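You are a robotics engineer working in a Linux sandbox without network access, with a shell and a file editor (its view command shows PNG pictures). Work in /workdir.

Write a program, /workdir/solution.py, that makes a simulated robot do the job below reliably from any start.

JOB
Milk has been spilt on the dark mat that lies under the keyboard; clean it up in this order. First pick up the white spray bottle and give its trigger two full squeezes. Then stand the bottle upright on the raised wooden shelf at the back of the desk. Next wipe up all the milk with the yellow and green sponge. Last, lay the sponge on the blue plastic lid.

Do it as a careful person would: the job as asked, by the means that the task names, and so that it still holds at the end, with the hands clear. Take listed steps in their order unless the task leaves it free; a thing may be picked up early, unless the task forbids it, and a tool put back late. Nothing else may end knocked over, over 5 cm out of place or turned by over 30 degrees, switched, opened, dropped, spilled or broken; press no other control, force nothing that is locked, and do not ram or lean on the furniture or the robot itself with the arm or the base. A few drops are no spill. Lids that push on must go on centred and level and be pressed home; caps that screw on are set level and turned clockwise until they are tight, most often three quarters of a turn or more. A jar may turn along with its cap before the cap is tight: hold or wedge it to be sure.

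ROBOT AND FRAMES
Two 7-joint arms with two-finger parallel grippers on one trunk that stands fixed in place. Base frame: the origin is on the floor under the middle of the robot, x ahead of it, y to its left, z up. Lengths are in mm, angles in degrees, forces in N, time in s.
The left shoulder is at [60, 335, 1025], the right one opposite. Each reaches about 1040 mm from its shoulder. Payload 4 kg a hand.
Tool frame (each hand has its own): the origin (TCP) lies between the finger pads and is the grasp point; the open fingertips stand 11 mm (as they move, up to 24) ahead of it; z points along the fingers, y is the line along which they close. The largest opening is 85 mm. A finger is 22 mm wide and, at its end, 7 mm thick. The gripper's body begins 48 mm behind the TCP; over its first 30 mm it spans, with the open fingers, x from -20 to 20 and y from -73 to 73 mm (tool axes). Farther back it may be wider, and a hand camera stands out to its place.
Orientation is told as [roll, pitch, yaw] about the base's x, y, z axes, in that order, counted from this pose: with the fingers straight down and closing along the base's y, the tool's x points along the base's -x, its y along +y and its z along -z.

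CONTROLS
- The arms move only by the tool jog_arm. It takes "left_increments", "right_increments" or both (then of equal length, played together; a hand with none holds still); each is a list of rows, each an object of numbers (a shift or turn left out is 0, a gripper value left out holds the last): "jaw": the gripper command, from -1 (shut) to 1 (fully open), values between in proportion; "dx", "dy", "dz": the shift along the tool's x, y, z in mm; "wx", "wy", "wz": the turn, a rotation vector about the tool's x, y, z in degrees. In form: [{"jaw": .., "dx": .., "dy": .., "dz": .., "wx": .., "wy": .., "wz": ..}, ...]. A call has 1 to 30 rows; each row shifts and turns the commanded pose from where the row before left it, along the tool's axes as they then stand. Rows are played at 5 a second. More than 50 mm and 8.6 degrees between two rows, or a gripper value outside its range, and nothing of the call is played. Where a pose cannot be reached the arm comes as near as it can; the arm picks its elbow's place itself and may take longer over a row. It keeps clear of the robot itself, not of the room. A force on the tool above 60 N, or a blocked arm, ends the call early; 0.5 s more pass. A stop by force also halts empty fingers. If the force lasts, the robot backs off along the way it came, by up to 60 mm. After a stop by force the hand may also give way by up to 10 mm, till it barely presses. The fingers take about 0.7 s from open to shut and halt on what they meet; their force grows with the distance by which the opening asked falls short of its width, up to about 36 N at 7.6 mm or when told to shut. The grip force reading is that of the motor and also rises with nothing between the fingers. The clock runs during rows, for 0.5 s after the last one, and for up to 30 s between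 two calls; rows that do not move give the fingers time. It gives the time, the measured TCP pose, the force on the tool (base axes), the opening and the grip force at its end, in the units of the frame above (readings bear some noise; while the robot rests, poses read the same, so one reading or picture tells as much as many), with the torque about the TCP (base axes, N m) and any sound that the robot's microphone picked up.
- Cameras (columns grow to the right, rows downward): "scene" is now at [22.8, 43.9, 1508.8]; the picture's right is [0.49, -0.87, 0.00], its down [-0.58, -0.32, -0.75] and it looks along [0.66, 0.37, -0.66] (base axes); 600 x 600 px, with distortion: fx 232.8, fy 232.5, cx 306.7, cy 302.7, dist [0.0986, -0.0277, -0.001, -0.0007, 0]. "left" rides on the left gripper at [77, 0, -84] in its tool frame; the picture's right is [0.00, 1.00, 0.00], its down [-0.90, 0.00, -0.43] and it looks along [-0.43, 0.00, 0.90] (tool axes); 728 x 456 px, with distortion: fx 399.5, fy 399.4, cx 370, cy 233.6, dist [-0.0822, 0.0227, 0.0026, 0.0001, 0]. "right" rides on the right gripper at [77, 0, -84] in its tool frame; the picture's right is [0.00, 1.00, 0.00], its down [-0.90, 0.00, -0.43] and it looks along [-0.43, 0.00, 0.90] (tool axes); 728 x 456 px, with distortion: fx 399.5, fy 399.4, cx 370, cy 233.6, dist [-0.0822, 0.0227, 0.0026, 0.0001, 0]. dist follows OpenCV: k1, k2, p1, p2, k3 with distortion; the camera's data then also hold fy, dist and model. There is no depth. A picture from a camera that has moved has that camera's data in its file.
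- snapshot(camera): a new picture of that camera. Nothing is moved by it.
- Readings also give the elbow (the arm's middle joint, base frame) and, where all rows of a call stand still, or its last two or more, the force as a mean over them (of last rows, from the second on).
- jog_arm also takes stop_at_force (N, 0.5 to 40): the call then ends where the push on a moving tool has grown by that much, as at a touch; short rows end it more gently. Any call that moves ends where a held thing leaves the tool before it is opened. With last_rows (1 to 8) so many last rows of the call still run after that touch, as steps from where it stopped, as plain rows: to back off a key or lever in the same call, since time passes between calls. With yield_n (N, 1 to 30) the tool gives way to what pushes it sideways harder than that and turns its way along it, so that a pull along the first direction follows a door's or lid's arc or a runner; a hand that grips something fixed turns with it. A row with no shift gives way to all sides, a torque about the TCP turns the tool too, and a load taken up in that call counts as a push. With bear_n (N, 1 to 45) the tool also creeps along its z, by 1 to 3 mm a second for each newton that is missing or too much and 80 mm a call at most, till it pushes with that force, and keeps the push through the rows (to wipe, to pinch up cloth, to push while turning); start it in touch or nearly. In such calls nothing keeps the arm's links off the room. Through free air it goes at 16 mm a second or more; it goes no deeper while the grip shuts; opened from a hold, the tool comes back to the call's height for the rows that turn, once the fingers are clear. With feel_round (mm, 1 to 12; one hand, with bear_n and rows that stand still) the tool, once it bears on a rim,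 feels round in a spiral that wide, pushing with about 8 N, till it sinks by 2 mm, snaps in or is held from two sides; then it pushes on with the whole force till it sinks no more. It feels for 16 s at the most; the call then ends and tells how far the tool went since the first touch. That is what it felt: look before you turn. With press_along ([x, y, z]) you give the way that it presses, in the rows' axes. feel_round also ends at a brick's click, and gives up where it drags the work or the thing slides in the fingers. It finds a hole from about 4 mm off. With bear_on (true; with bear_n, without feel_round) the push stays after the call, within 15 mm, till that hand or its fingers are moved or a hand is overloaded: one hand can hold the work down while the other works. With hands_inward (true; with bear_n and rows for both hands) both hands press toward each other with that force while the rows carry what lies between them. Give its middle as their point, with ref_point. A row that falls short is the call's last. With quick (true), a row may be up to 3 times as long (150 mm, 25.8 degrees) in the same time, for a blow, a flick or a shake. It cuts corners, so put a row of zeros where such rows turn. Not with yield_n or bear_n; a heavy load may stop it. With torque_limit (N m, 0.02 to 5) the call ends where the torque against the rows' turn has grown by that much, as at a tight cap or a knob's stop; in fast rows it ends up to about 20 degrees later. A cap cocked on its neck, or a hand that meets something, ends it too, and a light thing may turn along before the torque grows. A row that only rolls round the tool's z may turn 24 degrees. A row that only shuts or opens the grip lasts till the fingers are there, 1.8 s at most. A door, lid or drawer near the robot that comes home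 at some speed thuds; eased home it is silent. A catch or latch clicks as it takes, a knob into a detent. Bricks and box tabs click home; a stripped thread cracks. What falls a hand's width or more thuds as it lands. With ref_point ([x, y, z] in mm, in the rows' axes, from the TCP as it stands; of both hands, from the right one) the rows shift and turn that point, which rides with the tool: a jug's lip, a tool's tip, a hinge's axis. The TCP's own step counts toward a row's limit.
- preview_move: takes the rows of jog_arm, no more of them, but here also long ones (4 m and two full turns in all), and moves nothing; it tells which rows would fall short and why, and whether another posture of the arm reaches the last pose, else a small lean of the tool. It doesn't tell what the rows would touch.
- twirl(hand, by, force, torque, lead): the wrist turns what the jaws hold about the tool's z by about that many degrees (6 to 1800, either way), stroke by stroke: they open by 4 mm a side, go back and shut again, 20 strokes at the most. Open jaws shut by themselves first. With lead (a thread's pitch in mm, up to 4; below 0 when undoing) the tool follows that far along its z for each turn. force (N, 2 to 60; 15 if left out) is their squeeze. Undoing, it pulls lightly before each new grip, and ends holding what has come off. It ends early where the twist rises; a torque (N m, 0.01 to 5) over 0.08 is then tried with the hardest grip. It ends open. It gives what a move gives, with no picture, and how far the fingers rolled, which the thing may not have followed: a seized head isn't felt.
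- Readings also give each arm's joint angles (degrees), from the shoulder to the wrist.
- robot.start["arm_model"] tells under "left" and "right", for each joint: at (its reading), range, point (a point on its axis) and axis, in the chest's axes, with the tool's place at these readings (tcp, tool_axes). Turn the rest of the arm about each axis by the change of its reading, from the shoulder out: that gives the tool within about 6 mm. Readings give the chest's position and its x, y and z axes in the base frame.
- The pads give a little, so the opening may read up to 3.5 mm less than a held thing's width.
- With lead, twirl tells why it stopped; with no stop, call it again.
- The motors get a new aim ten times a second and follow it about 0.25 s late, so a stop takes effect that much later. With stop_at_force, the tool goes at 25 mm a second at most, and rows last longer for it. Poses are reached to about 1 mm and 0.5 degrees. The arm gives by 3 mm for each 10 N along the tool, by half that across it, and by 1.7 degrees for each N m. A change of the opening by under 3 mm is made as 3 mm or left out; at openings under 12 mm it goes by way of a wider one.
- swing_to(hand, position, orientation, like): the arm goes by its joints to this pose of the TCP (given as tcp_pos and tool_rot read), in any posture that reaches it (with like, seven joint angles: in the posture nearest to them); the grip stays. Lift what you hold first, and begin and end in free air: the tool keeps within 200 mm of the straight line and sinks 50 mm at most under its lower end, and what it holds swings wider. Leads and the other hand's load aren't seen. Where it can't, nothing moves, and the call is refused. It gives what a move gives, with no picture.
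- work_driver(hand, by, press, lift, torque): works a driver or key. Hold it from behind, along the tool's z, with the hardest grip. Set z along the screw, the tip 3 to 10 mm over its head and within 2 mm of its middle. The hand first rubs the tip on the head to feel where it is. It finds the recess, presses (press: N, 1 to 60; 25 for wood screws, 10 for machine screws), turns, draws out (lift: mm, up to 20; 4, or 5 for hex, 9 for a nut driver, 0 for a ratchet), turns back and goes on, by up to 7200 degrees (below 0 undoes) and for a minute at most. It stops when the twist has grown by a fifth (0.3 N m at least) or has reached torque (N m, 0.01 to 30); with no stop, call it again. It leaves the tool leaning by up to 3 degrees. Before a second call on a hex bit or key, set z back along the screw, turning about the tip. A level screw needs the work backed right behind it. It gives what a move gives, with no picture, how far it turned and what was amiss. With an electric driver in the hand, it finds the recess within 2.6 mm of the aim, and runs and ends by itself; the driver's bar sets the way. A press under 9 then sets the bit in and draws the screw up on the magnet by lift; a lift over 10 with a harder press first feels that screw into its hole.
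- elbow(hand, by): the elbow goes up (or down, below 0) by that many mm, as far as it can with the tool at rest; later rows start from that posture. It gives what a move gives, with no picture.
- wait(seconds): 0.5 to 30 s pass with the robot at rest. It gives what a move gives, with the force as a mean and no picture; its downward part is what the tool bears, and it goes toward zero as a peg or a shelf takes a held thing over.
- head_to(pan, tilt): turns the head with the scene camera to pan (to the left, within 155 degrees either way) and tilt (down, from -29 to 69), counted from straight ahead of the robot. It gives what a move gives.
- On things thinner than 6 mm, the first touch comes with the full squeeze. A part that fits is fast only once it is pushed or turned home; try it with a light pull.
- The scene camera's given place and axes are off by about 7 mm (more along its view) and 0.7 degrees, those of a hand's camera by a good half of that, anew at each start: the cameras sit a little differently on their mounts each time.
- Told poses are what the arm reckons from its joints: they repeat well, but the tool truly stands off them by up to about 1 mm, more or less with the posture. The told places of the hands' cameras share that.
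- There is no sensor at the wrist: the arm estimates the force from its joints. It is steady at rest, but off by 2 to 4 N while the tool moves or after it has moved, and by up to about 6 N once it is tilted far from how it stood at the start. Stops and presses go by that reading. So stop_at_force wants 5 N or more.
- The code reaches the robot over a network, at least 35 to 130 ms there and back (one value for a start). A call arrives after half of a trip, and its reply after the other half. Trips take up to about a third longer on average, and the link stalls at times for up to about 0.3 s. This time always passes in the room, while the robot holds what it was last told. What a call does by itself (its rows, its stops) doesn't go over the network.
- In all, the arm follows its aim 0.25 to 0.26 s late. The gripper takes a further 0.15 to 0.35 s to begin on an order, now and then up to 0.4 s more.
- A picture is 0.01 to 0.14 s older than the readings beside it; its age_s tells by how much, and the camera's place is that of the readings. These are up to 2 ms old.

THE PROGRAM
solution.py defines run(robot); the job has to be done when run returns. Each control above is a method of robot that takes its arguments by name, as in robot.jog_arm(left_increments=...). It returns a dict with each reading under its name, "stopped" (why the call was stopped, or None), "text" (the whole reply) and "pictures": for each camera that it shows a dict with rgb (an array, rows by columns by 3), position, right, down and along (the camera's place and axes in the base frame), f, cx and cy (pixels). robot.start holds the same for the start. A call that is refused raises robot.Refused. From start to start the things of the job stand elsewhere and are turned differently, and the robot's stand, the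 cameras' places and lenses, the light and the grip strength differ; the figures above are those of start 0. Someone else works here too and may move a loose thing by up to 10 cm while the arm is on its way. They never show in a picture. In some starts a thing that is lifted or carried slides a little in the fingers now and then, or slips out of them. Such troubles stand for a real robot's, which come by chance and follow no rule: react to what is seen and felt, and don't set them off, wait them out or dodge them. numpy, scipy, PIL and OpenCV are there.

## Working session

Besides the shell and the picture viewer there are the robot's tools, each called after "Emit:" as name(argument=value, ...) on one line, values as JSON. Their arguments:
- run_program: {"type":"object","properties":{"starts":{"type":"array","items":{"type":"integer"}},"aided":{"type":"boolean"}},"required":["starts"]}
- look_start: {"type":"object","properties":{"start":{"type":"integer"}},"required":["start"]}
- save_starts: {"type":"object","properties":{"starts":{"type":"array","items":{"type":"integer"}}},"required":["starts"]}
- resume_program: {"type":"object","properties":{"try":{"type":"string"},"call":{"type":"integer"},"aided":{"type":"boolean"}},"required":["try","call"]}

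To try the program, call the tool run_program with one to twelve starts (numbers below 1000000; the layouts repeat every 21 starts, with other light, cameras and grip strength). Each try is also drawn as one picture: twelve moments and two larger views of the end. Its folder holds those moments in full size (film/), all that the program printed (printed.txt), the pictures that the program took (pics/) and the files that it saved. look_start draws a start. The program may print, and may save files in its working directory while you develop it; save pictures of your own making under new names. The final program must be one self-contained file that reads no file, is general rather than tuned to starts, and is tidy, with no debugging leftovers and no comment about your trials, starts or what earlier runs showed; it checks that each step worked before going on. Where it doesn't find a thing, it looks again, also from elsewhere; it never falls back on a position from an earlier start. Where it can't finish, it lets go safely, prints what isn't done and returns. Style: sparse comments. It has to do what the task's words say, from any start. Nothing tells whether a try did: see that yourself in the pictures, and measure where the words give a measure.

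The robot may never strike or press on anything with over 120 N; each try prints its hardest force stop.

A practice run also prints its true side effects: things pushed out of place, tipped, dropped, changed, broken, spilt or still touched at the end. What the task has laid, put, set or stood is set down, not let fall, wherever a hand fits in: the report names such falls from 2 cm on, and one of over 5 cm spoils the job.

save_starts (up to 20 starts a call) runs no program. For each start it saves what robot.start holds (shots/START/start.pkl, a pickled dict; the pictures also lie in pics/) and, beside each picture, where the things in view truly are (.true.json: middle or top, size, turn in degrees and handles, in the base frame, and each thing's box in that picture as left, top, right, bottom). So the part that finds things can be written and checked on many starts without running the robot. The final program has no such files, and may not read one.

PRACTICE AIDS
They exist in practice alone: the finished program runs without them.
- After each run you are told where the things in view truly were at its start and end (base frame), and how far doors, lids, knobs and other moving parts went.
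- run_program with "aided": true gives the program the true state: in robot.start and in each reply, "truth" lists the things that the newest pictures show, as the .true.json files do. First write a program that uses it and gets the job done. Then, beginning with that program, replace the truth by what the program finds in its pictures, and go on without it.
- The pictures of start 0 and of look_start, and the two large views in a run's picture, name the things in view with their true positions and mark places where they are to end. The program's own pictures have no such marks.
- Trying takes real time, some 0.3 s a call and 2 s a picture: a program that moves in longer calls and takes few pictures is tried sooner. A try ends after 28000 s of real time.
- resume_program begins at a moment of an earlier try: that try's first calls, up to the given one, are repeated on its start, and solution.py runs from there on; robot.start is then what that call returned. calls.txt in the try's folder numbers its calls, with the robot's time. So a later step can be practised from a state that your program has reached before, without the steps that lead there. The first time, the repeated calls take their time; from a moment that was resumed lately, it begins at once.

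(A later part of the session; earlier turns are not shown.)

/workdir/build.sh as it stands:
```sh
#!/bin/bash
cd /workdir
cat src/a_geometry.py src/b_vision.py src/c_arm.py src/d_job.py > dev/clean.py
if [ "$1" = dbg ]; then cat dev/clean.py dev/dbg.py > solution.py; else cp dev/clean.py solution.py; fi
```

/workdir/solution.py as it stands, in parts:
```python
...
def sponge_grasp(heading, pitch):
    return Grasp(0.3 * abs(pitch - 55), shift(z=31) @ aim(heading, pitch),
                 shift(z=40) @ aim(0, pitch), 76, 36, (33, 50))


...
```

```bash
cd /workdir; grep "jaw36" runs/016_start10*/log.txt runs/017_*/log.txt runs/020_*/log.txt | cut -c1-140
```

```text
runs/016_start1000/log.txt:[104 198s]    jog_a l 6  jaw36 [612.7 304.8 739.5] F [1.2 0.  4.5] w 38.4 g 8.9   |q [-19  67 -32  63  15  69 125
runs/016_start1001/log.txt:[109 196s]    jog_a l 6  jaw36 [598.7 108.2 740.3] F [-1.6  0.1  2.9] w 38.8 g 8.1   |q [  11   59  -36  107  108
runs/016_start1002/log.txt:[99 183s]    jog_a l 6  jaw36 [730.9 240.3 739.8] F [-1.9 -0.7  2. ] w 38.0 g 8.9   |q [  38   65   49   97 -110 
runs/016_start1003/log.txt:[100 178s]    jog_a l 6  jaw36 [514.2 209.4 738.3] F [0.4 0.2 6.1] w 37.1 g 10.0   |q [  12   46  -18  116   82  
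runs/016_start1004/log.txt:[89 162s]    jog_a l 6  jaw36 [552.9 145.5 738.6] F [-1.5 -1.7  4.5] w 38.3 g 8.5   |q [ 53  53  35 102 -23  24 -
runs/016_start1005/log.txt:[91 167s]    jog_a l 6  jaw36 [585.3 173.2 739.3] F [-1.1 -0.1  2.9] w 38.3 g 7.8   |q [  18   52  -18  112  105 
runs/016_start1006/log.txt:[82 150s]    jog_a l 6  jaw36 [753.7 334.6 739.8] F [-0.6  2.1  5.2] w 38.4 g 8.6   |q [-30  72 -36  62  -1  43  
runs/016_start1007/log.txt:[81 157s]    jog_a r 6  jaw36 [ 146.7 -553.9  738.1] F [-0.4 -3.2  4.2] w 39.1 g 8.6   |q [ -16   78   73  115  -
runs/016_start1008/log.txt:[103 183s]    jog_a l 6  jaw36 [609.6  79.9 740.1] F [-0.6  0.   4. ] w 38.4 g 8.5   |q [ 31  59  35  98 -93  56 
runs/016_start1008/log.txt:[131 252s]    jog_a l 6  jaw36 [701.2 176.7 739.3] F [-0.2  1.3  5.6] w 37.9 g 8.8   |q [  40   62   43  101 -115
runs/016_start1009/log.txt:[86 160s]    jog_a l 6  jaw36 [624.5 180.8 740.2] F [0.9 1.  4.9] w 38.0 g 8.2   |q [-16  70 -33  64  -2  61 110]
runs/016_start1010/log.txt:[96 160s]    jog_a l 6  jaw36 [542.4  87.3 739.8] F [-1.6  3.3  5.2] w 37.6 g 9.0   |q [ 15  47 -11 108  -1   7  
runs/016_start1011/log.txt:[86 174s]    jog_a l 6  jaw36 [617.  112.7 739.6] F [-3.1 -2.1  8.6] w 37.2 g 9.1   |q [  42   61    6   78   40 
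runs/017_start22/log.txt:[97 166s]    jog_a l 6  jaw36 [623.3 180.3 739.6] F [-0.8  3.2  6.2] w 38.4 g 8.5   |q [-20  74 -44  63  10  63 104
runs/017_start23/log.txt:[101 164s]    jog_a l 6  jaw36 [542.4  89.  738.8] F [-3.4 -1.2  5.5] w 38.0 g 9.4   |q [ 23  47   2 108 -56  11  7
runs/017_start24/log.txt:[98 175s]    jog_a l 6  jaw36 [619.3 113.3 738.3] F [1.7 0.3 3.7] w 37.5 g 8.7   |q [  33   62  -11   78   56   57 
runs/017_start25/log.txt:[111 190s]    jog_a l 6  jaw36 [746.9 263.  739.9] F [-4.2 -1.1  5.7] w 37.5 g 8.1   |q [  3  56   4  91 -97  15 11
runs/017_start28/log.txt:[111 192s]    jog_a l 6  jaw36 [580.4 154.5 739.8] F [0.9 1.4 3.9] w 38.4 g 8.6   |q [  1  65  -4  67 -29  69 136]
runs/017_start30/log.txt:[92 167s]    jog_a l 6  jaw36 [560.3 163.4 739.4] F [0.6 1.  4.1] w 38.0 g 9.1   |q [  6  57  11  89 -55  58 142]
runs/017_start30/log.txt:[96 178s]    jog_a l 6  jaw36 [694.2  52.  857.2] F [-1.3  0.1  1.5] w 36.4 g 0.1   |q [ 43  47  32  91 -68  23  56
runs/017_start30/log.txt:[116 208s]    jog_a l 6  jaw36 [692.8  52.1 739.6] F [-2.6  1.5  4.6] w 37.6 g 8.1   |q [  42   59   30   93 -108  
runs/017_start31/log.txt:[125 206s]    jog_a l 6  jaw36 [705.4 371.7 740.7] F [-0.6 -0.6  5.2] w 38.1 g 9.5   |q [-17  66 -34  64  41  57 -5
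runs/017_start31/log.txt:[129 215s]    jog_a l 6  jaw36 [705.8 282.7 859.3] F [ 0.9 -1.9  0.9] w 36.3 g 0.1   |q [-13  59 -45  59  41  71 -2
runs/017_start31/log.txt:[160 262s]    jog_a l 6  jaw36 [700.9 284.  738.7] F [-0.2  0.5  5.7] w 38.5 g 9.7   |q [-16  60 -35  86  63  32 -4
runs/017_start32/log.txt:[88 159s]    jog_a l 6  jaw36 [538.5 228.5 739.5] F [0.1 1.  5.9] w 37.6 g 9.2   |q [  32   46   30  120 -102   21 
runs/020_start2013/log.txt:[86 165s]    jog_a l 6  jaw36 [586.5 177.7 739.2] F [-1.7  1.1  5.8] w 38.0 g 8.2   |q [  -7   73  -62  112  114 
runs/020_start2019/log.txt:[124 241s]    jog_a l 6  jaw36 [619.2 114.7 740. ] F [1.2 1.6 6.4] w 38.3 g 8.3   |q [ -3  75 -26  48  -5  77 120
runs/020_start2020/log.txt:[95 172s]    jog_a l 6  jaw36 [753.4 261.9 739.3] F [-1.7  0.6  3.7] w 37.6 g 9.5   |q [ -3  60 -12  73   7  29  
runs/020_start215/log.txt:[88 155s]    jog_a r 6  jaw36 [ 228.5 -562.5  738.4] F [3.  1.  4.8] w 38.1 g 8.1   |q [  -3   62   38  109   -6  
runs/020_start229/log.txt:[88 150s]    jog_a l 6  jaw36 [753.  335.1 739.4] F [-0.7  0.   3.1] w 37.4 g 8.1   |q [-26  70 -26  62 -15  44  9
runs/020_start31/log.txt:[81 146s]    jog_a l 6  jaw36 [706.5 370.6 740. ] F [ 0.5 -0.2  3.9] w 38.1 g 8.7   |q [ -8  58 -19  82  52  36 -77
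```

View /workdir/runs/021_start2020/pics/120_left.png

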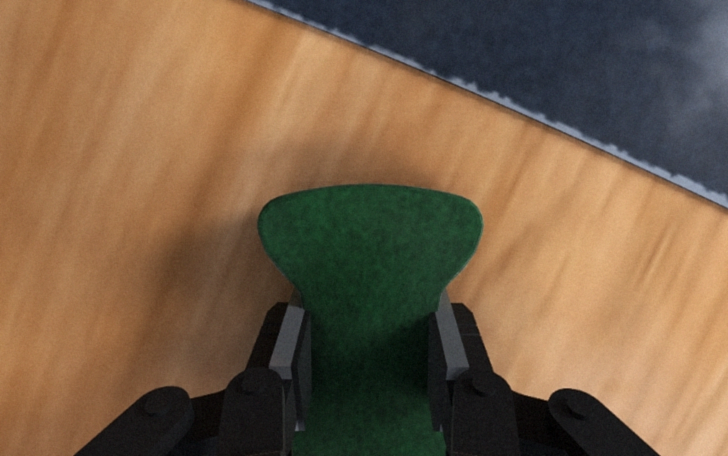

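```bash
cd /workdir; python3 - <<'EOF'
from dev.ed import *
sub(D, "76, 36, (33, 50))", "76, 36, (24, 50))")
EOF
./build.sh; python3 -c "import ast;ast.parse(open('solution.py').read())"; python3 -m pyflakes solution.py 2>&1 | head; md5sum solution.py; cat src/a_geometry.py src/b_vision.py
```

```text
python3.13: No module named pyflakes
3863a555e9dbf73b264511ed3642e04b  solution.py
"""Squeeze the spray bottle twice, shelve it, wipe up the milk and lay the sponge on the lid.

Poses are 4 x 4 matrices in the base frame, in mm. The desk's frame has x toward the
desk's back and y to its left; the bottle's frame has x from its nozzle to its tail.
"""
import contextlib
import itertools
from collections import namedtuple

import cv2
import numpy as np
from scipy.ndimage import map_coordinates
from scipy.spatial.transform import Rotation

DESK_Z, LID_Z, SHELF_Z = 705, 725, 915


class Trouble(Exception):
    """A step cannot go on as it was planned."""


class NoRoute(Trouble):
    """The arm cannot take its load there from the posture that it has."""


# ---------------------------------------------------------------- poses

def shift(x=0.0, y=0.0, z=0.0):
    pose = np.eye(4)
    pose[:3, 3] = x, y, z
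    return pose


def turn(axes, angles):
    pose = np.eye(4)
    pose[:3, :3] = Rotation.from_euler(axes, angles, degrees=True).as_matrix()
    return pose


FINGERS_DOWN = turn('y', 180)


def aim(heading, pitch):
    """Tool orientation with the fingers pitched below the heading and the camera on top."""
    return turn('z', heading) @ turn('y', pitch + 90) @ turn('z', 180)


def apply(pose, points):
    return np.asarray(points, float) @ pose[:3, :3].T + pose[:3, 3]


def bearing(start, end):
    return np.degrees(np.arctan2(end[1] - start[1], end[0] - start[0]))


def heading_of(pose):
    return bearing((0, 0), pose[:2, 0])


def wrap(angle):
    return (angle + 180) % 360 - 180


def rotation_vector(a, b):
    return Rotation.from_matrix(a[:3, :3].T @ b[:3, :3]).as_rotvec(degrees=True)


def gap(a, b):
    """Distance and angle between two poses."""
    return np.linalg.norm(a[:3, 3] - b[:3, 3]), np.linalg.norm(rotation_vector(a, b))


def raised(pose, height):
    return shift(z=height) @ pose


def backed(pose, distance):
    return pose @ shift(z=-distance)


def over(start, end):
    """A route that does its level part at the height of its higher end."""
    rise = end[2, 3] - start[2, 3]
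    return [end] if abs(rise) < 5 else [raised(start, rise) if rise > 0 else raised(end, -rise), end]


def subdivide(start, route, step, angle):
    poses = []
    for end in route:
        distance, swing = gap(start, end)
        count = max(1, int(np.ceil(max(distance / step, swing / angle))))
        parts = np.arange(1, count + 1)[:, None] / count
        leg = np.tile(np.eye(4), (count, 1, 1))
        leg[:, :3, :3] = start[:3, :3] @ Rotation.from_rotvec(
            parts * rotation_vector(start, end), degrees=True).as_matrix()
        leg[:, :3, 3] = start[:3, 3] + parts * (end[:3, 3] - start[:3, 3])
        poses.extend(leg)
        start = end
    return poses


# ---------------------------------------------------------------- shapes

def cuboid(xs, ys, zs):
    return np.array(list(itertools.product(xs, ys, zs)), float)


def oval(*rings):
    """Points on level ellipses, each given as (half length, half width, height)."""
    t = np.linspace(0, 2 * np.pi, 16, endpoint=False)
    return np.array([(a * np.cos(k), b * np.sin(k), z) for a, b, z in rings for k in t])


def slab(outline, half_width):
    return np.array([(x, y, z) for x, z in outline for y in (-half_width, half_width)], float)


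def rounded(length, width, radius, zs):
    corners = cuboid((radius - length / 2, length / 2 - radius),
                     (radius - width / 2, width / 2 - radius), [0])
    return np.vstack([corner + oval(*[(radius, radius, z) for z in zs]) for corner in corners])


# A thing is a list of convex parts with their paints, the paint that it is known by,
# and the ways in which it can rest, the usual one first.
Thing = namedtuple('Thing', 'name parts mark rests')

BOTTLE = Thing('bottle', [
    (oval((49, 27, 1), (52, 29, 10), (52, 29, 98)), 'label'),
    (oval((52, 29, 98), (45, 27, 122), (18.5, 17, 171)), 'white'),
    (oval((18.5, 17, 171), (14, 14, 184)), 'white'),
    (oval((14, 14, 184), (14, 14, 207)), 'white'),
    (oval((16.3, 16.3, 207), (16.3, 16.3, 227)), 'teal'),
    (cuboid((-58, -45), (-7.5, 7.5), (253, 267)), 'teal'),
    (slab([(-47, 223), (-41, 223), (-42, 201), (-47, 201)], 6), 'teal'),
    (slab([(-39, 244), (-30, 240), (-41, 223), (-47, 223)], 6), 'teal'),
    (oval((10.5, 10.5, 227), (10.5, 10.5, 238)), 'teal'),
    (slab([(-45, 247), (-45, 269), (18, 269), (18, 237), (-22, 239)], 12), 'white'),
    (slab([(18, 237), (18, 269), (27, 261), (40, 233), (34, 227)], 12), 'white'),
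], 'teal', [shift()])

SPONGE = Thing('sponge', [
    (rounded(90, 60, 6, (0, 24)), 'yellow'),
    (rounded(90, 60, 6, (24, 32)), 'green'),
], 'green', [shift(), shift(z=32) @ turn('x', 180), shift(y=16, z=30) @ turn('x', 90)])

LID = Thing('lid', [(rounded(400, 290, 40, (4, 20)), 'blue')], 'blue', [shift()])

# Borders of the bare wood of desk and shelf: two ends, and the way to the wooden side.
WOOD_EDGES = [
    ((-252, -410, DESK_Z), (-252, 165, DESK_Z), (1, 0, 0)),
    ((-245, 169, DESK_Z), (300, 169, DESK_Z), (0, -1, 0)),
    ((-245, -422, DESK_Z), (190, -413, DESK_Z), (0, 1, 0)),
    ((203, -425, DESK_Z), (192, -560, DESK_Z), (1, 0, 0)),
    ((555, -450, 1008), (555, 240, 1008), (0, 0, -1)),
    ((400, 254, 1003), (555, 254, 1003), (0, -1, 0)),
    ((400, -467, 1003), (555, -467, 1003), (0, 1, 0)),
]
BARE_MAT = [(185, -428), (175, -600), (135, -740), (100, -740), (-72, -588), (-260, -760),
            (-350, -700), (-290, -610), (-250, -520), (-238, -434)]


# ---------------------------------------------------------------- vision

class View:
    """An undistorted picture with its camera and, for each paint, the evidence per pixel."""

    def __init__(self, picture, correction=(0, 0, 0)):
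        self.lens = np.array([[picture['f'], 0, picture['cx']],
                              [0, picture.get('fy', picture['f']), picture['cy']], [0, 0, 1]])
        self.axes = np.column_stack([picture['right'], picture['down'], picture['along']])
        self.eye = np.asarray(picture['position'], float) + correction
        distortion = np.asarray(picture.get('dist', np.zeros(5)), float)
        rgb = np.ascontiguousarray(picture['rgb'], np.uint8)
        self.rgb = cv2.GaussianBlur(cv2.undistort(rgb, self.lens, distortion), (0, 0), 0.7)
        self.open = cv2.undistort(np.full(rgb.shape[:2], 255, np.uint8), self.lens, distortion) > 250
        hue, sat, val = np.moveaxis(
            cv2.cvtColor(self.rgb.astype(np.float32) / 255, cv2.COLOR_RGB2HSV), 2, 0)

        def tint(low, high, least_sat, least_val):
            return (hue > low) & (hue < high) & (sat > least_sat) & (val > least_val)

        teal, green = tint(168, 203, 0.33, 0.13), tint(85, 166, 0.22, 0.1)
        yellow, blue = tint(42, 85, 0.36, 0.15), tint(212, 240, 0.48, 0.27)
        self.wood = tint(12, 40, 0.36, 0.22)
        white = (sat < 0.24) & (val > 0.42)
        dark = (val < 0.3) & ~teal & ~green & ~yellow
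        self.paint = {'teal': teal, 'green': green, 'yellow': yellow, 'blue': blue,
                      'white': white, 'label': white | teal}
        self.evidence = {
            'teal': np.where(teal, 4.0, np.where(dark, -0.4, -4.0)),
            'white': np.where(white, 1.0, np.where(dark, -0.1, np.where(teal, -4.0, -1.0))),
            'label': np.where(white | teal, 0.7, np.where(self.wood | blue, -0.7, -0.1)),
            'green': np.where(green, 1.0, np.where(dark | yellow, -0.1, -1.0)),
            'yellow': np.where(yellow, 1.0, np.where(dark | green, -0.1, -1.0)),
            'blue': np.where(blue, 1.0, np.where(self.wood, -1.0, -0.05)),
        }

    def project(self, points):
        local = (points - self.eye) @ self.axes
        return (local @ self.lens[:2].T) / np.maximum(local[..., 2:], 1.0), local[..., 2]

    def sample(self, image, points):
        pixels, depth = self.project(points)
        values = map_coordinates(image.astype(np.float32), np.moveaxis(pixels[..., ::-1], -1, 0),
                                 order=1)
        return values * (depth > 1)

    def at_height(self, pixel, height):
        ray = self.axes @ np.linalg.solve(self.lens, [*pixel, 1])
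        return self.eye + ray * (height - self.eye[2]) / min(ray[2], -1e-6)

    def correct(self, error):
        self.eye, self.axes = apply(error, self.eye), error[:3, :3] @ self.axes

    def hide(self, points):
        """Leave out whatever lies behind the hull of these points."""
        pixels, depth = self.project(points)
        if depth.min() > 1:
            cover = np.zeros(self.open.shape, np.uint8)
            cv2.fillConvexPoly(cover, cv2.convexHull(pixels.astype(np.int32)), 1)
            self.open &= cover == 0

    def render(self, thing, pose):
        """Yield, for each paint of the thing, a window of the picture and its mask in it."""
        drawn = [(*self.project(apply(pose, points)), paint) for points, paint in thing.parts]
        drawn = sorted((d for d in drawn if d[1].min() > 10), key=lambda d: -d[1].mean())
        if not drawn:
            return
        pixels = np.vstack([d[0] for d in drawn])
        low = np.maximum(pixels.min(0), 0).astype(int)
        high = np.minimum(pixels.max(0) + 2, self.open.shape[::-1]).astype(int)
        if (high <= low).any():
            return
        window = np.s_[low[1]:high[1], low[0]:high[0]]
        paints = sorted({d[2] for d in drawn})
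        labels = np.zeros((high - low)[::-1], np.uint8)
        for pixels, _, paint in drawn:
            hull = cv2.convexHull(np.round((pixels - low) * 8).astype(np.int32))
            cv2.fillConvexPoly(labels, hull, paints.index(paint) + 1, shift=3)
        labels *= self.open[window]
        for index, paint in enumerate(paints):
            yield paint, window, labels == index + 1


def match(views, thing, pose, paints=None):
    return sum(view.evidence[paint][window][mask].sum()
               for view in views for paint, window, mask in view.render(thing, pose)
               if paints is None or paint in paints)


def shows(view, thing, pose, expected=False):
    """Whether the picture has the thing's paints where this pose puts them.

    Its mark must be among them, unless it stands where it was expected.
    """
    hits = {paint: view.paint[paint][window][mask] for paint, window, mask in view.render(thing, pose)}
    middles = apply(pose, [points.mean(0) for points, _ in thing.parts])
    if not hits or (pose[2, 2] < 0.5 and view.sample(view.open, middles).mean() < 0.8):
        return False
    marked, overall = hits.get(thing.mark, np.zeros(0)), np.concatenate(list(hits.values()))
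    if expected and overall.sum() > max(3000, 0.68 * overall.size):
        return True
    return marked.sum() >= max(25, 0.55 * marked.size) and match([view], thing, pose) > 0


def climb(score, pose, moves, sizes):
    """Improve a pose by trying each move, a function of pose and size, in both directions."""
    best = score(pose)
    for size in sizes:
        for _ in range(12):
            before = best
            for move, sign in itertools.product(moves, (1, -1)):
                trial = move(pose, sign * size)
                value = score(trial)
                if value > best:
                    pose, best = trial, value
            if best == before:
                break
    return pose, best


def level_moves(degrees_per_mm):
    def spin(pose, size):
        return shift(*pose[:3, 3]) @ turn('z', size * degrees_per_mm) @ shift(*-pose[:3, 3]) @ pose

    def slide(angle):
        return lambda pose, size: shift(size * np.cos(angle), size * np.sin(angle)) @ pose

    return [spin] + [slide(angle) for angle in np.radians([0, 45, 90, 135])]


def search(views, thing, supported, hint=None):
    """The resting pose of the thing that fits the pictures best, or None if none fits."""
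    def score(pose):
        return match(views, thing, pose)

    anchors = [points.mean(0) for points, paint in thing.parts if paint == thing.mark][:3]
    blobs = []
    for view in views:
        marked = (view.paint[thing.mark] & view.open).astype(np.uint8)
        _, _, stats, middles = cv2.connectedComponentsWithStats(marked)
        largest = 1 + np.argsort(-stats[1:, cv2.CC_STAT_AREA])[:6]
        blobs += [(view, middles[i]) for i in largest if stats[i, cv2.CC_STAT_AREA] >= 12]
    hints = [] if hint is None else [hint]
    starts = list(hints)
    for rest in thing.rests:
        guesses = []
        for yaw, height in itertools.product(range(0, 360, 30), (DESK_Z, LID_Z, SHELF_Z)):
            turned = shift(z=height) @ turn('z', yaw) @ rest
            for (view, pixel), anchor in itertools.product(blobs, apply(turned, anchors)):
                pose = shift(*view.at_height(pixel, anchor[2]) - anchor) @ turned
                if supported(pose, height):
                    guesses.append(pose)
        starts += sorted(guesses, key=score)[-4 if rest is thing.rests[0] else -2:]
    fits = [climb(score, pose, level_moves(1.5), (12, 6, 3)) for pose in starts]
    refined = (climb(score, pose, level_moves(1.5), (3, 1.5, 0.7))[0]
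               for pose, _ in sorted(fits, key=lambda fit: -fit[1]))
    for pose in itertools.chain(refined, hints):
        expected = hint is not None and np.less(gap(hint, pose), (12, 10)).all()
        if any(shows(view, thing, pose, expected) for view in views):
            return pose
    return None


def hanging_pose(view, expected):
    """The bottle's pose in a grip on its head, where it may have slid and swung."""
    moves = [lambda pose, size: pose @ shift(x=size), lambda pose, size: pose @ shift(z=size),
             lambda pose, size: pose @ shift(z=215) @ turn('y', size) @ shift(z=-215)]
    fits = [climb(lambda pose: match([view], BOTTLE, pose, ['teal']), raised(expected, -sag),
                  moves, (4, 2, 1, 0.5)) for sag in (0, 10, 20)]
    pose, _ = max(fits, key=lambda fit: fit[1])
    return pose if shows(view, BOTTLE, pose) else None


def fit_desk(views, lid):
    """Lay the borders of desk, mat and shelf on the pictures, starting from the lid."""
    inside, outside = [], []
    for start, end, inward in WOOD_EDGES:
        points = np.linspace(start, end, int(np.linalg.norm(np.subtract(end, start)) / 15))
        for offset in (4, 10, 25):
            inside.append(points + offset * np.array(inward))
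            outside.append(points - offset * np.array(inward))
    pairs = np.stack([np.vstack(inside), np.vstack(outside)])

    def contrast(pose):
        points = apply(pose, pairs)
        total = 0
        for view in views:
            wood = view.sample(view.wood, points)
            total += ((wood[0] - wood[1]) * view.sample(view.open, points).min(0)).sum()
        return total / pairs.shape[1]

    heading = heading_of(lid)
    if abs(wrap(heading - bearing((0, 0), lid[:2, 3]))) > 90:
        heading += 180
    guesses = [shift(*lid[:2, 3]) @ turn('z', heading + yaw) @ shift(x, y) for x, y, yaw in
               itertools.product(range(-90, 91, 45), range(-90, 91, 45), range(-24, 25, 8))]
    fits = [climb(contrast, pose, level_moves(0.2), (16, 8, 4, 2))
            for pose in sorted(guesses, key=contrast)[-3:]]
    desk, quality = max(fits, key=lambda fit: fit[1])
    return desk if quality > 0.3 else None


def mounting_error(view, tool):
    """How far a hand's camera sits off its told place, from the pale strips on its open fingers."""
    on, off = [], []
    for side in (1, -1):
        for z in np.linspace(-23, 9, 14):
            on += [(10, side * 45.6, z), (10, side * 49.6, z)]
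            off += [(10, side * 44.4, z), (10, side * 50.8, z)]
        for y in np.linspace(46, 49.2, 5):
            on += [(10, side * y, -24), (10, side * y, 9.8)]
            off += [(10, side * y, -25.4), (10, side * y, 11.4)]
    shade = np.log(view.rgb + 12.0).mean(2)
    error = np.zeros(3)
    for steps in (np.arange(-12, 12.1), np.arange(-1, 1.1, 0.25)):
        trials = error + cuboid(steps, steps, steps)
        strip, beside = (view.sample(shade, apply(tool, np.array(points) - trials[:, None]))
                         for points in (on, off))
        sharpness = np.minimum(np.abs(strip - beside), 0.6).mean(1)
        error = trials[sharpness.argmax()]
    return error if sharpness.max() > 0.25 else np.zeros(3)


class MatMap:
    """The bare part of the mat as seen from straight above, one pixel to the mm."""

    def __init__(self, view, desk):
        outline = np.array(BARE_MAT)
        low, high = outline.min(0), outline.max(0)
        xs, ys = np.meshgrid(np.arange(low[0], high[0]), np.arange(low[1], high[1]))
        self.points = apply(desk, np.stack([xs, ys, np.full(xs.shape, DESK_Z + 1)], -1))
        self.to_map = shift(*-low) @ np.linalg.inv(desk)
        bare = cv2.fillPoly(np.zeros(xs.shape, np.uint8), [(outline - low).astype(np.int32)], 1)
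        self.seen = (bare > 0) & (view.sample(view.open, self.points) > 0.99)
        self.shade = view.sample(view.rgb.min(2), self.points)

    def patches(self, mask, least_area):
        count, labels, stats, _ = cv2.connectedComponentsWithStats(mask.astype(np.uint8))
        return [labels == i for i in range(1, count) if stats[i, cv2.CC_STAT_AREA] >= least_area]

    def puddles(self):
        """Solid pale patches with a sharp rim, unlike worn flecks or glare."""
        def disc(size):
            return cv2.getStructuringElement(cv2.MORPH_ELLIPSE, (size, size))

        if not self.seen.any():
            return []
        shade = np.where(self.seen, self.shade, np.median(self.shade[self.seen])).astype(np.uint8)
        above = cv2.morphologyEx(shade, cv2.MORPH_TOPHAT, np.ones((121, 121), np.uint8))
        solid = cv2.morphologyEx(above, cv2.MORPH_OPEN, disc(15))
        found = []
        for patch in self.patches(solid > max(30, 0.55 * solid.max()), 250):
            patch = patch.astype(np.uint8)
            rim = cv2.dilate(patch, disc(17)) > cv2.dilate(patch, disc(9))
            if self.seen[rim].mean() > 0.8 and np.median(shade[patch > 0]) > 1.4 * np.median(shade[rim]):
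                found.append(self.points[patch > 0])
        return found

    def leftovers(self, before, puddle):
        """Film and beads of milk, told from the mat's own marks by the picture before wiping."""
        wet = np.zeros(self.seen.shape, np.uint8)
        columns, rows, _ = np.round(apply(self.to_map, puddle)).astype(int).T
        wet[rows, columns] = 1
        wet = cv2.dilate(wet, np.ones((11, 11), np.uint8))
        near = cv2.dilate(wet, np.ones((121, 121), np.uint8)).astype(bool) & self.seen & before.seen
        dry = near & (wet == 0)
        clean = cv2.inpaint(before.shade.astype(np.uint8), wet, 7, cv2.INPAINT_TELEA)
        shade = self.shade * np.median(before.shade[dry]) / np.median(self.shade[dry])
        excess = shade - cv2.dilate(clean, np.ones((5, 5), np.uint8))
        film = cv2.blur(np.clip(excess, -20, 20), (11, 11)) > 8
        patches = self.patches(film & near, 150) + self.patches((excess > 35) & near, 2)
        return [self.points[patch] for patch in patches]
```

Emit:
run_program(starts=[3000,3001,3002,3003,3004,3005,3006,3007,3008,3009,3010,3011])

```text
start 3000: the program ran to its end; ended at 245 s after 122 calls; force stops 0; side effects: none; picture: runs/022_start3000/film.png
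truly, at the start (base frame, mm): spray bottle middle [751.0, 344.0, 840.0], turned -27.0 degrees; spray bottle trigger middle [719.0, 361.0, 930.0], turned to -0.0 degrees (shut 0.0, open 20.0); sponge middle [588.0, 178.0, 721.0]; box lid middle [509.0, 481.0, 717.0], turned 45.0 degrees
truly, at the end (base frame, mm): spray bottle middle [847.0, 662.0, 1050.0], turned 124.0 degrees; spray bottle trigger middle [867.0, 632.0, 1140.0], turned to -0.0 degrees (shut 0.0, open 20.0); sponge middle [509.0, 431.0, 741.0]; box lid middle [509.0, 481.0, 717.0], turned 45.0 degrees
truly, parts that move: spray bottle trigger turns from 0 (shut) to 20 (open) degrees: -0 at the start, -0 to 20 on the way, -0 at the end; loudspeaker volume knob turns from 0 (shut) to 270 (open) degrees: 0 at the start, 0 to 0 on the way, 0 at the end; control key slides from 0 (shut) to 4 (open) mm: -0 at the start, -0 to -0 on the way, -0 at the end; function key slides from 0 (shut) to 4 (open) mm: -0 at the start, -0 to -0 on the way, -0 at the end; shift key slides from 0 (shut) to 4 (open) mm: -0 at the start, -0 to -0 on the way, -0 at the end; alt key slides from 0 (shut) to 4 (open) mm: -0 at the start, -0 to -0 on the way, -0 at the end; caps lock key slides from 0 (shut) to 4 (open) mm: -0 at the start, -0 to -0 on the way, -0 at the end; letter z key slides from 0 (shut) to 4 (open) mm: -0 at the start, -0 to -0 on the way, -0 at the end

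start 3001: the program ran to its end; ended at 232 s after 119 calls; force stops 0; side effects: none; picture: runs/022_start3001/film.png
truly, at the start (base frame, mm): spray bottle middle [530.0, 227.0, 840.0], turned 156.0 degrees; spray bottle trigger middle [563.0, 212.0, 930.0], turned to -0.0 degrees (shut 0.0, open 20.0); desk shelf top [849.0, 721.0, 915.0], turned -45.0 degrees; sponge middle [752.0, 331.0, 721.0]; box lid middle [474.0, 516.0, 717.0], turned 45.0 degrees
truly, at the end (base frame, mm): spray bottle middle [813.0, 710.0, 1050.0], turned -125.0 degrees; sponge middle [523.0, 465.0, 741.0]; box lid middle [474.0, 516.0, 717.0], turned 45.0 degrees
truly, parts that move: spray bottle trigger turns from 0 (shut) to 20 (open) degrees: -0 at the start, -0 to 20 on the way, -0 at the end; control key slides from 0 (shut) to 4 (open) mm: -0 at the start, -0 to -0 on the way, -0 at the end; function key slides from 0 (shut) to 4 (open) mm: -0 at the start, -0 to -0 on the way, -0 at the end; shift key slides from 0 (shut) to 4 (open) mm: -0 at the start, -0 to -0 on the way, -0 at the end; alt key slides from 0 (shut) to 4 (open) mm: -0 at the start, -0 to -0 on the way, -0 at the end; caps lock key slides from 0 (shut) to 4 (open) mm: -0 at the start, -0 to -0 on the way, -0 at the end; letter z key slides from 0 (shut) to 4 (open) mm: -0 at the start, -0 to -0 on the way, -0 at the end; letter a key slides from 0 (shut) to 4 (open) mm: -0 at the start, -0 to -0 on the way, -0 at the end

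start 3002: the program ran to its end; ended at 237 s after 127 calls; force stops 0; side effects: none; picture: runs/022_start3002/film.png
truly, at the start (base frame, mm): spray bottle middle [341.0, -770.0, 840.0], turned 165.0 degrees; spray bottle trigger middle [376.0, -779.0, 930.0], turned to -0.0 degrees (shut 0.0, open 20.0); desk shelf top [686.0, -884.0, 915.0], turned -135.0 degrees; sponge middle [145.0, -552.0, 721.0]; box lid middle [481.0, -509.0, 717.0], turned -45.0 degrees
truly, at the end (base frame, mm): spray bottle middle [692.0, -861.0, 1050.0], turned 97.0 degrees; spray bottle trigger middle [696.0, -897.0, 1140.0], turned to -0.0 degrees (shut 0.0, open 20.0); desk shelf top [686.0, -884.0, 915.0], turned -135.0 degrees; sponge middle [431.0, -557.0, 741.0]; box lid middle [481.0, -509.0, 717.0], turned -45.0 degrees
truly, parts that move: spray bottle trigger turns from 0 (shut) to 20 (open) degrees: -0 at the start, -0 to 20 on the way, -0 at the end; loudspeaker volume knob turns from 0 (shut) to 270 (open) degrees: 0 at the start, 0 to 0 on the way, 0 at the end; control key slides from 0 (shut) to 4 (open) mm: -0 at the start, -0 to -0 on the way, -0 at the end; shift key slides from 0 (shut) to 4 (open) mm: -0 at the start, -0 to -0 on the way, -0 at the end; function key slides from 0 (shut) to 4 (open) mm: -0 at the start, -0 to -0 on the way, -0 at the end; caps lock key slides from 0 (shut) to 4 (open) mm: -0 at the start, -0 to -0 on the way, -0 at the end; alt key slides from 0 (shut) to 4 (open) mm: -0 at the start, -0 to -0 on the way, -0 at the end; letter z key slides from 0 (shut) to 4 (open) mm: -0 at the start, -0 to -0 on the way, -0 at the end

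start 3003: the program ran to its end; ended at 245 s after 125 calls; force stops 0; side effects: none; picture: runs/022_start3003/film.png
truly, at the start (base frame, mm): spray bottle middle [807.0, 395.0, 840.0], turned 19.0 degrees; spray bottle trigger middle [772.0, 383.0, 930.0], turned to -0.0 degrees (shut 0.0, open 20.0); desk shelf top [884.0, 686.0, 915.0], turned -45.0 degrees; sponge middle [610.0, 79.0, 721.0]; box lid middle [509.0, 481.0, 717.0], turned 45.0 degrees
truly, at the end (base frame, mm): spray bottle middle [850.0, 662.0, 1050.0], turned 145.0 degrees; spray bottle trigger middle [880.0, 641.0, 1140.0], turned to -0.0 degrees (shut 0.0, open 20.0); sponge middle [513.0, 438.0, 741.0]; box lid middle [509.0, 481.0, 717.0], turned 45.0 degrees
truly, parts that move: spray bottle trigger turns from 0 (shut) to 20 (open) degrees: -0 at the start, -0 to 20 on the way, -0 at the end; loudspeaker volume knob turns from 0 (shut) to 270 (open) degrees: 0 at the start, 0 to 0 on the way, 0 at the end; control key slides from 0 (shut) to 4 (open) mm: -0 at the start, -0 to -0 on the way, -0 at the end; shift key slides from 0 (shut) to 4 (open) mm: -0 at the start, -0 to -0 on the way, -0 at the end; function key slides from 0 (shut) to 4 (open) mm: -0 at the start, -0 to -0 on the way, -0 at the end; alt key slides from 0 (shut) to 4 (open) mm: -0 at the start, -0 to -0 on the way, -0 at the end; caps lock key slides from 0 (shut) to 4 (open) mm: -0 at the start, -0 to -0 on the way, -0 at the end; letter z key slides from 0 (shut) to 4 (open) mm: -0 at the start, -0 to -0 on the way, -0 at the end

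start 3004: the program ran to its end; ended at 223 s after 119 calls; force stops 0; side effects: none; picture: runs/022_start3004/film.png
truly, at the start (base frame, mm): spray bottle middle [761.0, 370.0, 840.0], turned 156.0 degrees; spray bottle trigger middle [794.0, 355.0, 930.0], turned to -0.0 degrees (shut 0.0, open 20.0); sponge middle [623.0, 179.0, 721.0]; box lid middle [509.0, 481.0, 717.0], turned 45.0 degrees
truly, at the end (base frame, mm): spray bottle middle [850.0, 676.0, 1050.0], turned 166.0 degrees; spray bottle trigger middle [885.0, 667.0, 1140.0], turned to -0.0 degrees (shut 0.0, open 20.0); sponge middle [532.0, 460.0, 741.0]; box lid middle [509.0, 481.0, 717.0], turned 45.0 degrees
truly, parts that move: spray bottle trigger turns from 0 (shut) to 20 (open) degrees: -0 at the start, -0 to 20 on the way, -0 at the end; loudspeaker volume knob turns from 0 (shut) to 270 (open) degrees: 0 at the start, 0 to 0 on the way, 0 at the end; control key slides from 0 (shut) to 4 (open) mm: -0 at the start, -0 to -0 on the way, -0 at the end; shift key slides from 0 (shut) to 4 (open) mm: -0 at the start, -0 to -0 on the way, -0 at the end; function key slides from 0 (shut) to 4 (open) mm: -0 at the start, -0 to -0 on the way, -0 at the end; caps lock key slides from 0 (shut) to 4 (open) mm: -0 at the start, -0 to -0 on the way, -0 at the end; tab key slides from 0 (shut) to 4 (open) mm: -0 at the start, -0 to -0 on the way, -0 at the end; alt key slides from 0 (shut) to 4 (open) mm: -0 at the start, -0 to -0 on the way, -0 at the end

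start 3005: the program ran to its end; ended at 214 s after 116 calls; force stops 0; side effects: none; picture: runs/022_start3005/film.png
truly, at the start (base frame, mm): spray bottle middle [658.0, 218.0, 840.0], turned 97.0 degrees; spray bottle trigger middle [662.0, 182.0, 930.0], turned to -0.0 degrees (shut 0.0, open 20.0); sponge middle [537.0, 89.0, 721.0]; box lid middle [474.0, 446.0, 717.0], turned 45.0 degrees
truly, at the end (base frame, mm): spray bottle middle [847.0, 654.0, 1050.0], turned 168.0 degrees; spray bottle trigger middle [883.0, 647.0, 1140.0], turned to -0.0 degrees (shut 0.0, open 20.0); desk shelf top [848.0, 651.0, 915.0], turned -45.0 degrees; sponge middle [521.0, 396.0, 741.0]; box lid middle [474.0, 446.0, 717.0], turned 45.0 degrees
truly, parts that move: spray bottle trigger turns from 0 (shut) to 20 (open) degrees: -0 at the start, -0 to 20 on the way, -0 at the end; control key slides from 0 (shut) to 4 (open) mm: -0 at the start, -0 to -0 on the way, -0 at the end; shift key slides from 0 (shut) to 4 (open) mm: -0 at the start, -0 to -0 on the way, -0 at the end; function key slides from 0 (shut) to 4 (open) mm: -0 at the start, -0 to -0 on the way, -0 at the end; caps lock key slides from 0 (shut) to 4 (open) mm: -0 at the start, -0 to -0 on the way, -0 at the end; tab key slides from 0 (shut) to 4 (open) mm: -0 at the start, -0 to -0 on the way, -0 at the end; alt key slides from 0 (shut) to 4 (open) mm: -0 at the start, -0 to -0 on the way, -0 at the end; loudspeaker volume knob turns from 0 (shut) to 270 (open) degrees: 0 at the start, 0 to 0 on the way, 0 at the end

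start 3006: the program ran to its end; ended at 269 s after 130 calls; force stops 0; side effects: none; picture: runs/022_start3006/film.png
truly, at the start (base frame, mm): spray bottle middle [839.0, 370.0, 840.0], turned 44.0 degrees; spray bottle trigger middle [812.0, 344.0, 930.0], turned to -0.0 degrees (shut 0.0, open 20.0); desk shelf top [884.0, 615.0, 915.0], turned -45.0 degrees; sponge middle [618.0, 115.0, 721.0]; box lid middle [509.0, 410.0, 717.0], turned 45.0 degrees
truly, at the end (base frame, mm): spray bottle middle [869.0, 616.0, 1050.0], turned 124.0 degrees; spray bottle trigger middle [890.0, 585.0, 1140.0], turned to -0.0 degrees (shut 0.0, open 20.0); desk shelf top [884.0, 615.0, 915.0], turned -45.0 degrees; sponge middle [507.0, 362.0, 741.0]; box lid middle [509.0, 410.0, 717.0], turned 45.0 degrees
truly, parts that move: spray bottle trigger turns from 0 (shut) to 20 (open) degrees: -0 at the start, -0 to 20 on the way, -0 at the end; loudspeaker volume knob turns from 0 (shut) to 270 (open) degrees: 0 at the start, 0 to 0 on the way, 0 at the end; control key slides from 0 (shut) to 4 (open) mm: -0 at the start, -0 to -0 on the way, -0 at the end; function key slides from 0 (shut) to 4 (open) mm: -0 at the start, -0 to -0 on the way, -0 at the end; shift key slides from 0 (shut) to 4 (open) mm: -0 at the start, -0 to -0 on the way, -0 at the end; alt key slides from 0 (shut) to 4 (open) mm: -0 at the start, -0 to -0 on the way, -0 at the end; caps lock key slides from 0 (shut) to 4 (open) mm: -0 at the start, -0 to -0 on the way, -0 at the end; letter z key slides from 0 (shut) to 4 (open) mm: -0 at the start, -0 to -0 on the way, -0 at the end

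start 3007: the program ran to its end; ended at 250 s after 125 calls; force stops 0; side effects: none; picture: runs/022_start3007/film.png
truly, at the start (base frame, mm): spray bottle middle [579.0, 220.0, 840.0], turned 132.0 degrees; spray bottle trigger middle [603.0, 193.0, 930.0], turned to -0.0 degrees (shut 0.0, open 20.0); sponge middle [750.0, 262.0, 721.0]; box lid middle [474.0, 445.0, 717.0], turned 45.0 degrees
truly, at the end (base frame, mm): spray bottle middle [836.0, 667.0, 1050.0], turned -175.0 degrees; spray bottle trigger middle [873.0, 670.0, 1140.0], turned to -0.0 degrees (shut 0.0, open 20.0); desk shelf top [849.0, 651.0, 915.0], turned -45.0 degrees; sponge middle [496.0, 421.0, 741.0]; box lid middle [474.0, 445.0, 717.0], turned 45.0 degrees
truly, parts that move: spray bottle trigger turns from 0 (shut) to 20 (open) degrees: -0 at the start, -0 to 20 on the way, -0 at the end; space key slides from 0 (shut) to 4 (open) mm: -0 at the start, -0 to -0 on the way, -0 at the end; alt key slides from 0 (shut) to 4 (open) mm: -0 at the start, -0 to -0 on the way, -0 at the end; second alt key slides from 0 (shut) to 4 (open) mm: -0 at the start, -0 to -0 on the way, -0 at the end; function key slides from 0 (shut) to 4 (open) mm: -0 at the start, -0 to -0 on the way, -0 at the end; letter b key slides from 0 (shut) to 4 (open) mm: -0 at the start, -0 to -0 on the way, -0 at the end; letter n key slides from 0 (shut) to 4 (open) mm: -0 at the start, -0 to -0 on the way, -0 at the end; letter v key slides from 0 (shut) to 4 (open) mm: -0 at the start, -0 to -0 on the way, -0 at the end

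start 3008: the program ran to its end; ended at 225 s after 119 calls; force stops 0; side effects: none; picture: runs/022_start3008/film.png
truly, at the start (base frame, mm): spray bottle middle [358.0, -789.0, 840.0], turned 99.0 degrees; spray bottle trigger middle [364.0, -825.0, 930.0], turned to -0.0 degrees (shut 0.0, open 20.0); desk shelf top [686.0, -884.0, 915.0], turned -135.0 degrees; sponge middle [226.0, -561.0, 721.0]; box lid middle [481.0, -509.0, 717.0], turned -45.0 degrees
truly, at the end (base frame, mm): spray bottle middle [689.0, -870.0, 1050.0], turned 116.0 degrees; spray bottle trigger middle [705.0, -903.0, 1140.0], turned to -0.0 degrees (shut 0.0, open 20.0); sponge middle [433.0, -464.0, 741.0]; box lid middle [481.0, -509.0, 717.0], turned -45.0 degrees
truly, parts that move: spray bottle trigger turns from 0 (shut) to 20 (open) degrees: -0 at the start, -0 to 20 on the way, -0 at the end; loudspeaker volume knob turns from 0 (shut) to 270 (open) degrees: 0 at the start, 0 to 0 on the way, 0 at the end; control key slides from 0 (shut) to 4 (open) mm: -0 at the start, -0 to -0 on the way, -0 at the end; shift key slides from 0 (shut) to 4 (open) mm: -0 at the start, -0 to -0 on the way, -0 at the end; caps lock key slides from 0 (shut) to 4 (open) mm: -0 at the start, -0 to -0 on the way, -0 at the end; function key slides from 0 (shut) to 4 (open) mm: -0 at the start, -0 to -0 on the way, -0 at the end; tab key slides from 0 (shut) to 4 (open) mm: -0 at the start, -0 to -0 on the way, -0 at the end; letter a key slides from 0 (shut) to 4 (open) mm: -0 at the start, -0 to -0 on the way, -0 at the end

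start 3009: the program ran to its end; ended at 254 s after 130 calls; force stops 0; side effects: none; picture: runs/022_start3009/film.png
truly, at the start (base frame, mm): spray bottle middle [409.0, -844.0, 840.0], turned -163.0 degrees; spray bottle trigger middle [444.0, -833.0, 930.0], turned to -0.0 degrees (shut 0.0, open 20.0); desk shelf top [686.0, -884.0, 915.0], turned -135.0 degrees; sponge middle [187.0, -536.0, 721.0]; box lid middle [481.0, -509.0, 717.0], turned -45.0 degrees
truly, at the end (base frame, mm): spray bottle middle [685.0, -852.0, 1050.0], turned 98.0 degrees; spray bottle trigger middle [691.0, -889.0, 1140.0], turned to -0.0 degrees (shut 0.0, open 20.0); sponge middle [406.0, -531.0, 741.0]; box lid middle [481.0, -509.0, 717.0], turned -45.0 degrees
truly, parts that move: spray bottle trigger turns from 0 (shut) to 20 (open) degrees: -0 at the start, -0 to 20 on the way, -0 at the end; loudspeaker volume knob turns from 0 (shut) to 270 (open) degrees: 0 at the start, 0 to 0 on the way, 0 at the end; control key slides from 0 (shut) to 4 (open) mm: -0 at the start, -0 to -0 on the way, -0 at the end; shift key slides from 0 (shut) to 4 (open) mm: -0 at the start, -0 to -0 on the way, -0 at the end; function key slides from 0 (shut) to 4 (open) mm: -0 at the start, -0 to -0 on the way, -0 at the end; caps lock key slides from 0 (shut) to 4 (open) mm: -0 at the start, -0 to -0 on the way, -0 at the end; alt key slides from 0 (shut) to 4 (open) mm: -0 at the start, -0 to -0 on the way, -0 at the end; letter z key slides from 0 (shut) to 4 (open) mm: -0 at the start, -0 to -0 on the way, -0 at the end

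start 3010: the program ran to its end; ended at 228 s after 113 calls; force stops 0; side effects: none; picture: runs/022_start3010/film.png
truly, at the start (base frame, mm): spray bottle middle [684.0, 253.0, 840.0], turned 43.0 degrees; spray bottle trigger middle [657.0, 228.0, 930.0], turned to -0.0 degrees (shut 0.0, open 20.0); desk shelf top [884.0, 686.0, 915.0], turned -45.0 degrees; sponge middle [579.0, 155.0, 721.0]; box lid middle [509.0, 481.0, 717.0], turned 45.0 degrees
truly, at the end (base frame, mm): spray bottle middle [841.0, 659.0, 1050.0], turned 145.0 degrees; spray bottle trigger middle [871.0, 638.0, 1140.0], turned to -0.0 degrees (shut 0.0, open 20.0); sponge middle [549.0, 466.0, 741.0]; box lid middle [509.0, 481.0, 717.0], turned 45.0 degrees
truly, parts that move: spray bottle trigger turns from 0 (shut) to 20 (open) degrees: -0 at the start, -0 to 20 on the way, -0 at the end; control key slides from 0 (shut) to 4 (open) mm: -0 at the start, -0 to -0 on the way, -0 at the end; loudspeaker volume knob turns from 0 (shut) to 270 (open) degrees: 0 at the start, 0 to 0 on the way, 0 at the end; shift key slides from 0 (shut) to 4 (open) mm: -0 at the start, -0 to -0 on the way, -0 at the end; function key slides from 0 (shut) to 4 (open) mm: -0 at the start, -0 to -0 on the way, -0 at the end; caps lock key slides from 0 (shut) to 4 (open) mm: -0 at the start, -0 to -0 on the way, -0 at the end; alt key slides from 0 (shut) to 4 (open) mm: -0 at the start, -0 to -0 on the way, -0 at the end; letter z key slides from 0 (shut) to 4 (open) mm: -0 at the start, -0 to -0 on the way, -0 at the end

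start 3011: the program ran to its end; ended at 237 s after 120 calls; force stops 0; side effects: none; picture: runs/022_start3011/film.png
truly, at the start (base frame, mm): spray bottle middle [694.0, 268.0, 840.0], turned -48.0 degrees; spray bottle trigger middle [669.0, 295.0, 930.0], turned to -0.0 degrees (shut 0.0, open 20.0); desk shelf top [884.0, 615.0, 915.0], turned -45.0 degrees; sponge middle [627.0, 80.0, 721.0]; box lid middle [509.0, 410.0, 717.0], turned 45.0 degrees
truly, at the end (base frame, mm): spray bottle middle [867.0, 625.0, 1050.0], turned 143.0 degrees; spray bottle trigger middle [896.0, 603.0, 1140.0], turned to -0.0 degrees (shut 0.0, open 20.0); desk shelf top [884.0, 615.0, 915.0], turned -45.0 degrees; sponge middle [506.0, 360.0, 741.0]; box lid middle [509.0, 410.0, 717.0], turned 45.0 degrees
truly, parts that move: spray bottle trigger turns from 0 (shut) to 20 (open) degrees: -0 at the start, -0 to 20 on the way, -0 at the end; loudspeaker volume knob turns from 0 (shut) to 270 (open) degrees: 0 at the start, 0 to 0 on the way, 0 at the end; control key slides from 0 (shut) to 4 (open) mm: -0 at the start, -0 to -0 on the way, -0 at the end; shift key slides from 0 (shut) to 4 (open) mm: -0 at the start, -0 to -0 on the way, -0 at the end; function key slides from 0 (shut) to 4 (open) mm: -0 at the start, -0 to -0 on the way, -0 at the end; caps lock key slides from 0 (shut) to 4 (open) mm: -0 at the start, -0 to -0 on the way, -0 at the end; alt key slides from 0 (shut) to 4 (open) mm: -0 at the start, -0 to -0 on the way, -0 at the end; letter z key slides from 0 (shut) to 4 (open) mm: -0 at the start, -0 to -0 on the way, -0 at the end
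```

```bash
cd /workdir; cat runs/022_*/printed.txt; for s in 3000 3002 3006; do ls runs/022_start$s/pics/*.png | tail -8 | xargs -n1 basename | tr '\n' ' '; echo; done; cat dev/mont.py; ls runs/022_start3000/ runs/022_start3000/film
```

```text
109_left.png 117_left.png 133_left.png 135_left.png 138_scene.png 146_left.png 148_left.png 151_scene.png 
113_right.png 121_right.png 138_right.png 140_right.png 143_scene.png 151_right.png 153_right.png 156_scene.png 
119_left.png 127_left.png 142_left.png 144_left.png 147_scene.png 155_left.png 157_left.png 160_scene.png 
import sys,glob
from PIL import Image
def mont(files,out,cols=2,scale=1):
    ims=[Image.open(f).convert('RGB') for f in files]
    w=int(max(i.width for i in ims)*scale);h=int(max(i.height for i in ims)*scale)
    W=Image.new('RGB',(w*cols,h*((len(ims)+cols-1)//cols)))
    for k,i in enumerate(ims): W.paste(i.resize((int(i.width*scale),int(i.height*scale)),Image.LANCZOS),((k%cols)*w,(k//cols)*h))
    W.save(out)
if __name__=='__main__': mont(sys.argv[3:],'/workdir/pics/m.png',int(sys.argv[1]),float(sys.argv[2]))
runs/022_start3000/:
calls.txt
film
film.png
pics
printed.txt
solution.py

runs/022_start3000/film:
00_0s.png
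01_16s.png
02_32s.png
03_49s.png
04_68s.png
05_89s.png
06_107s.png
07_131s.png
08_160s.png
09_192s.png
10_221s.png
11_245s.png
```

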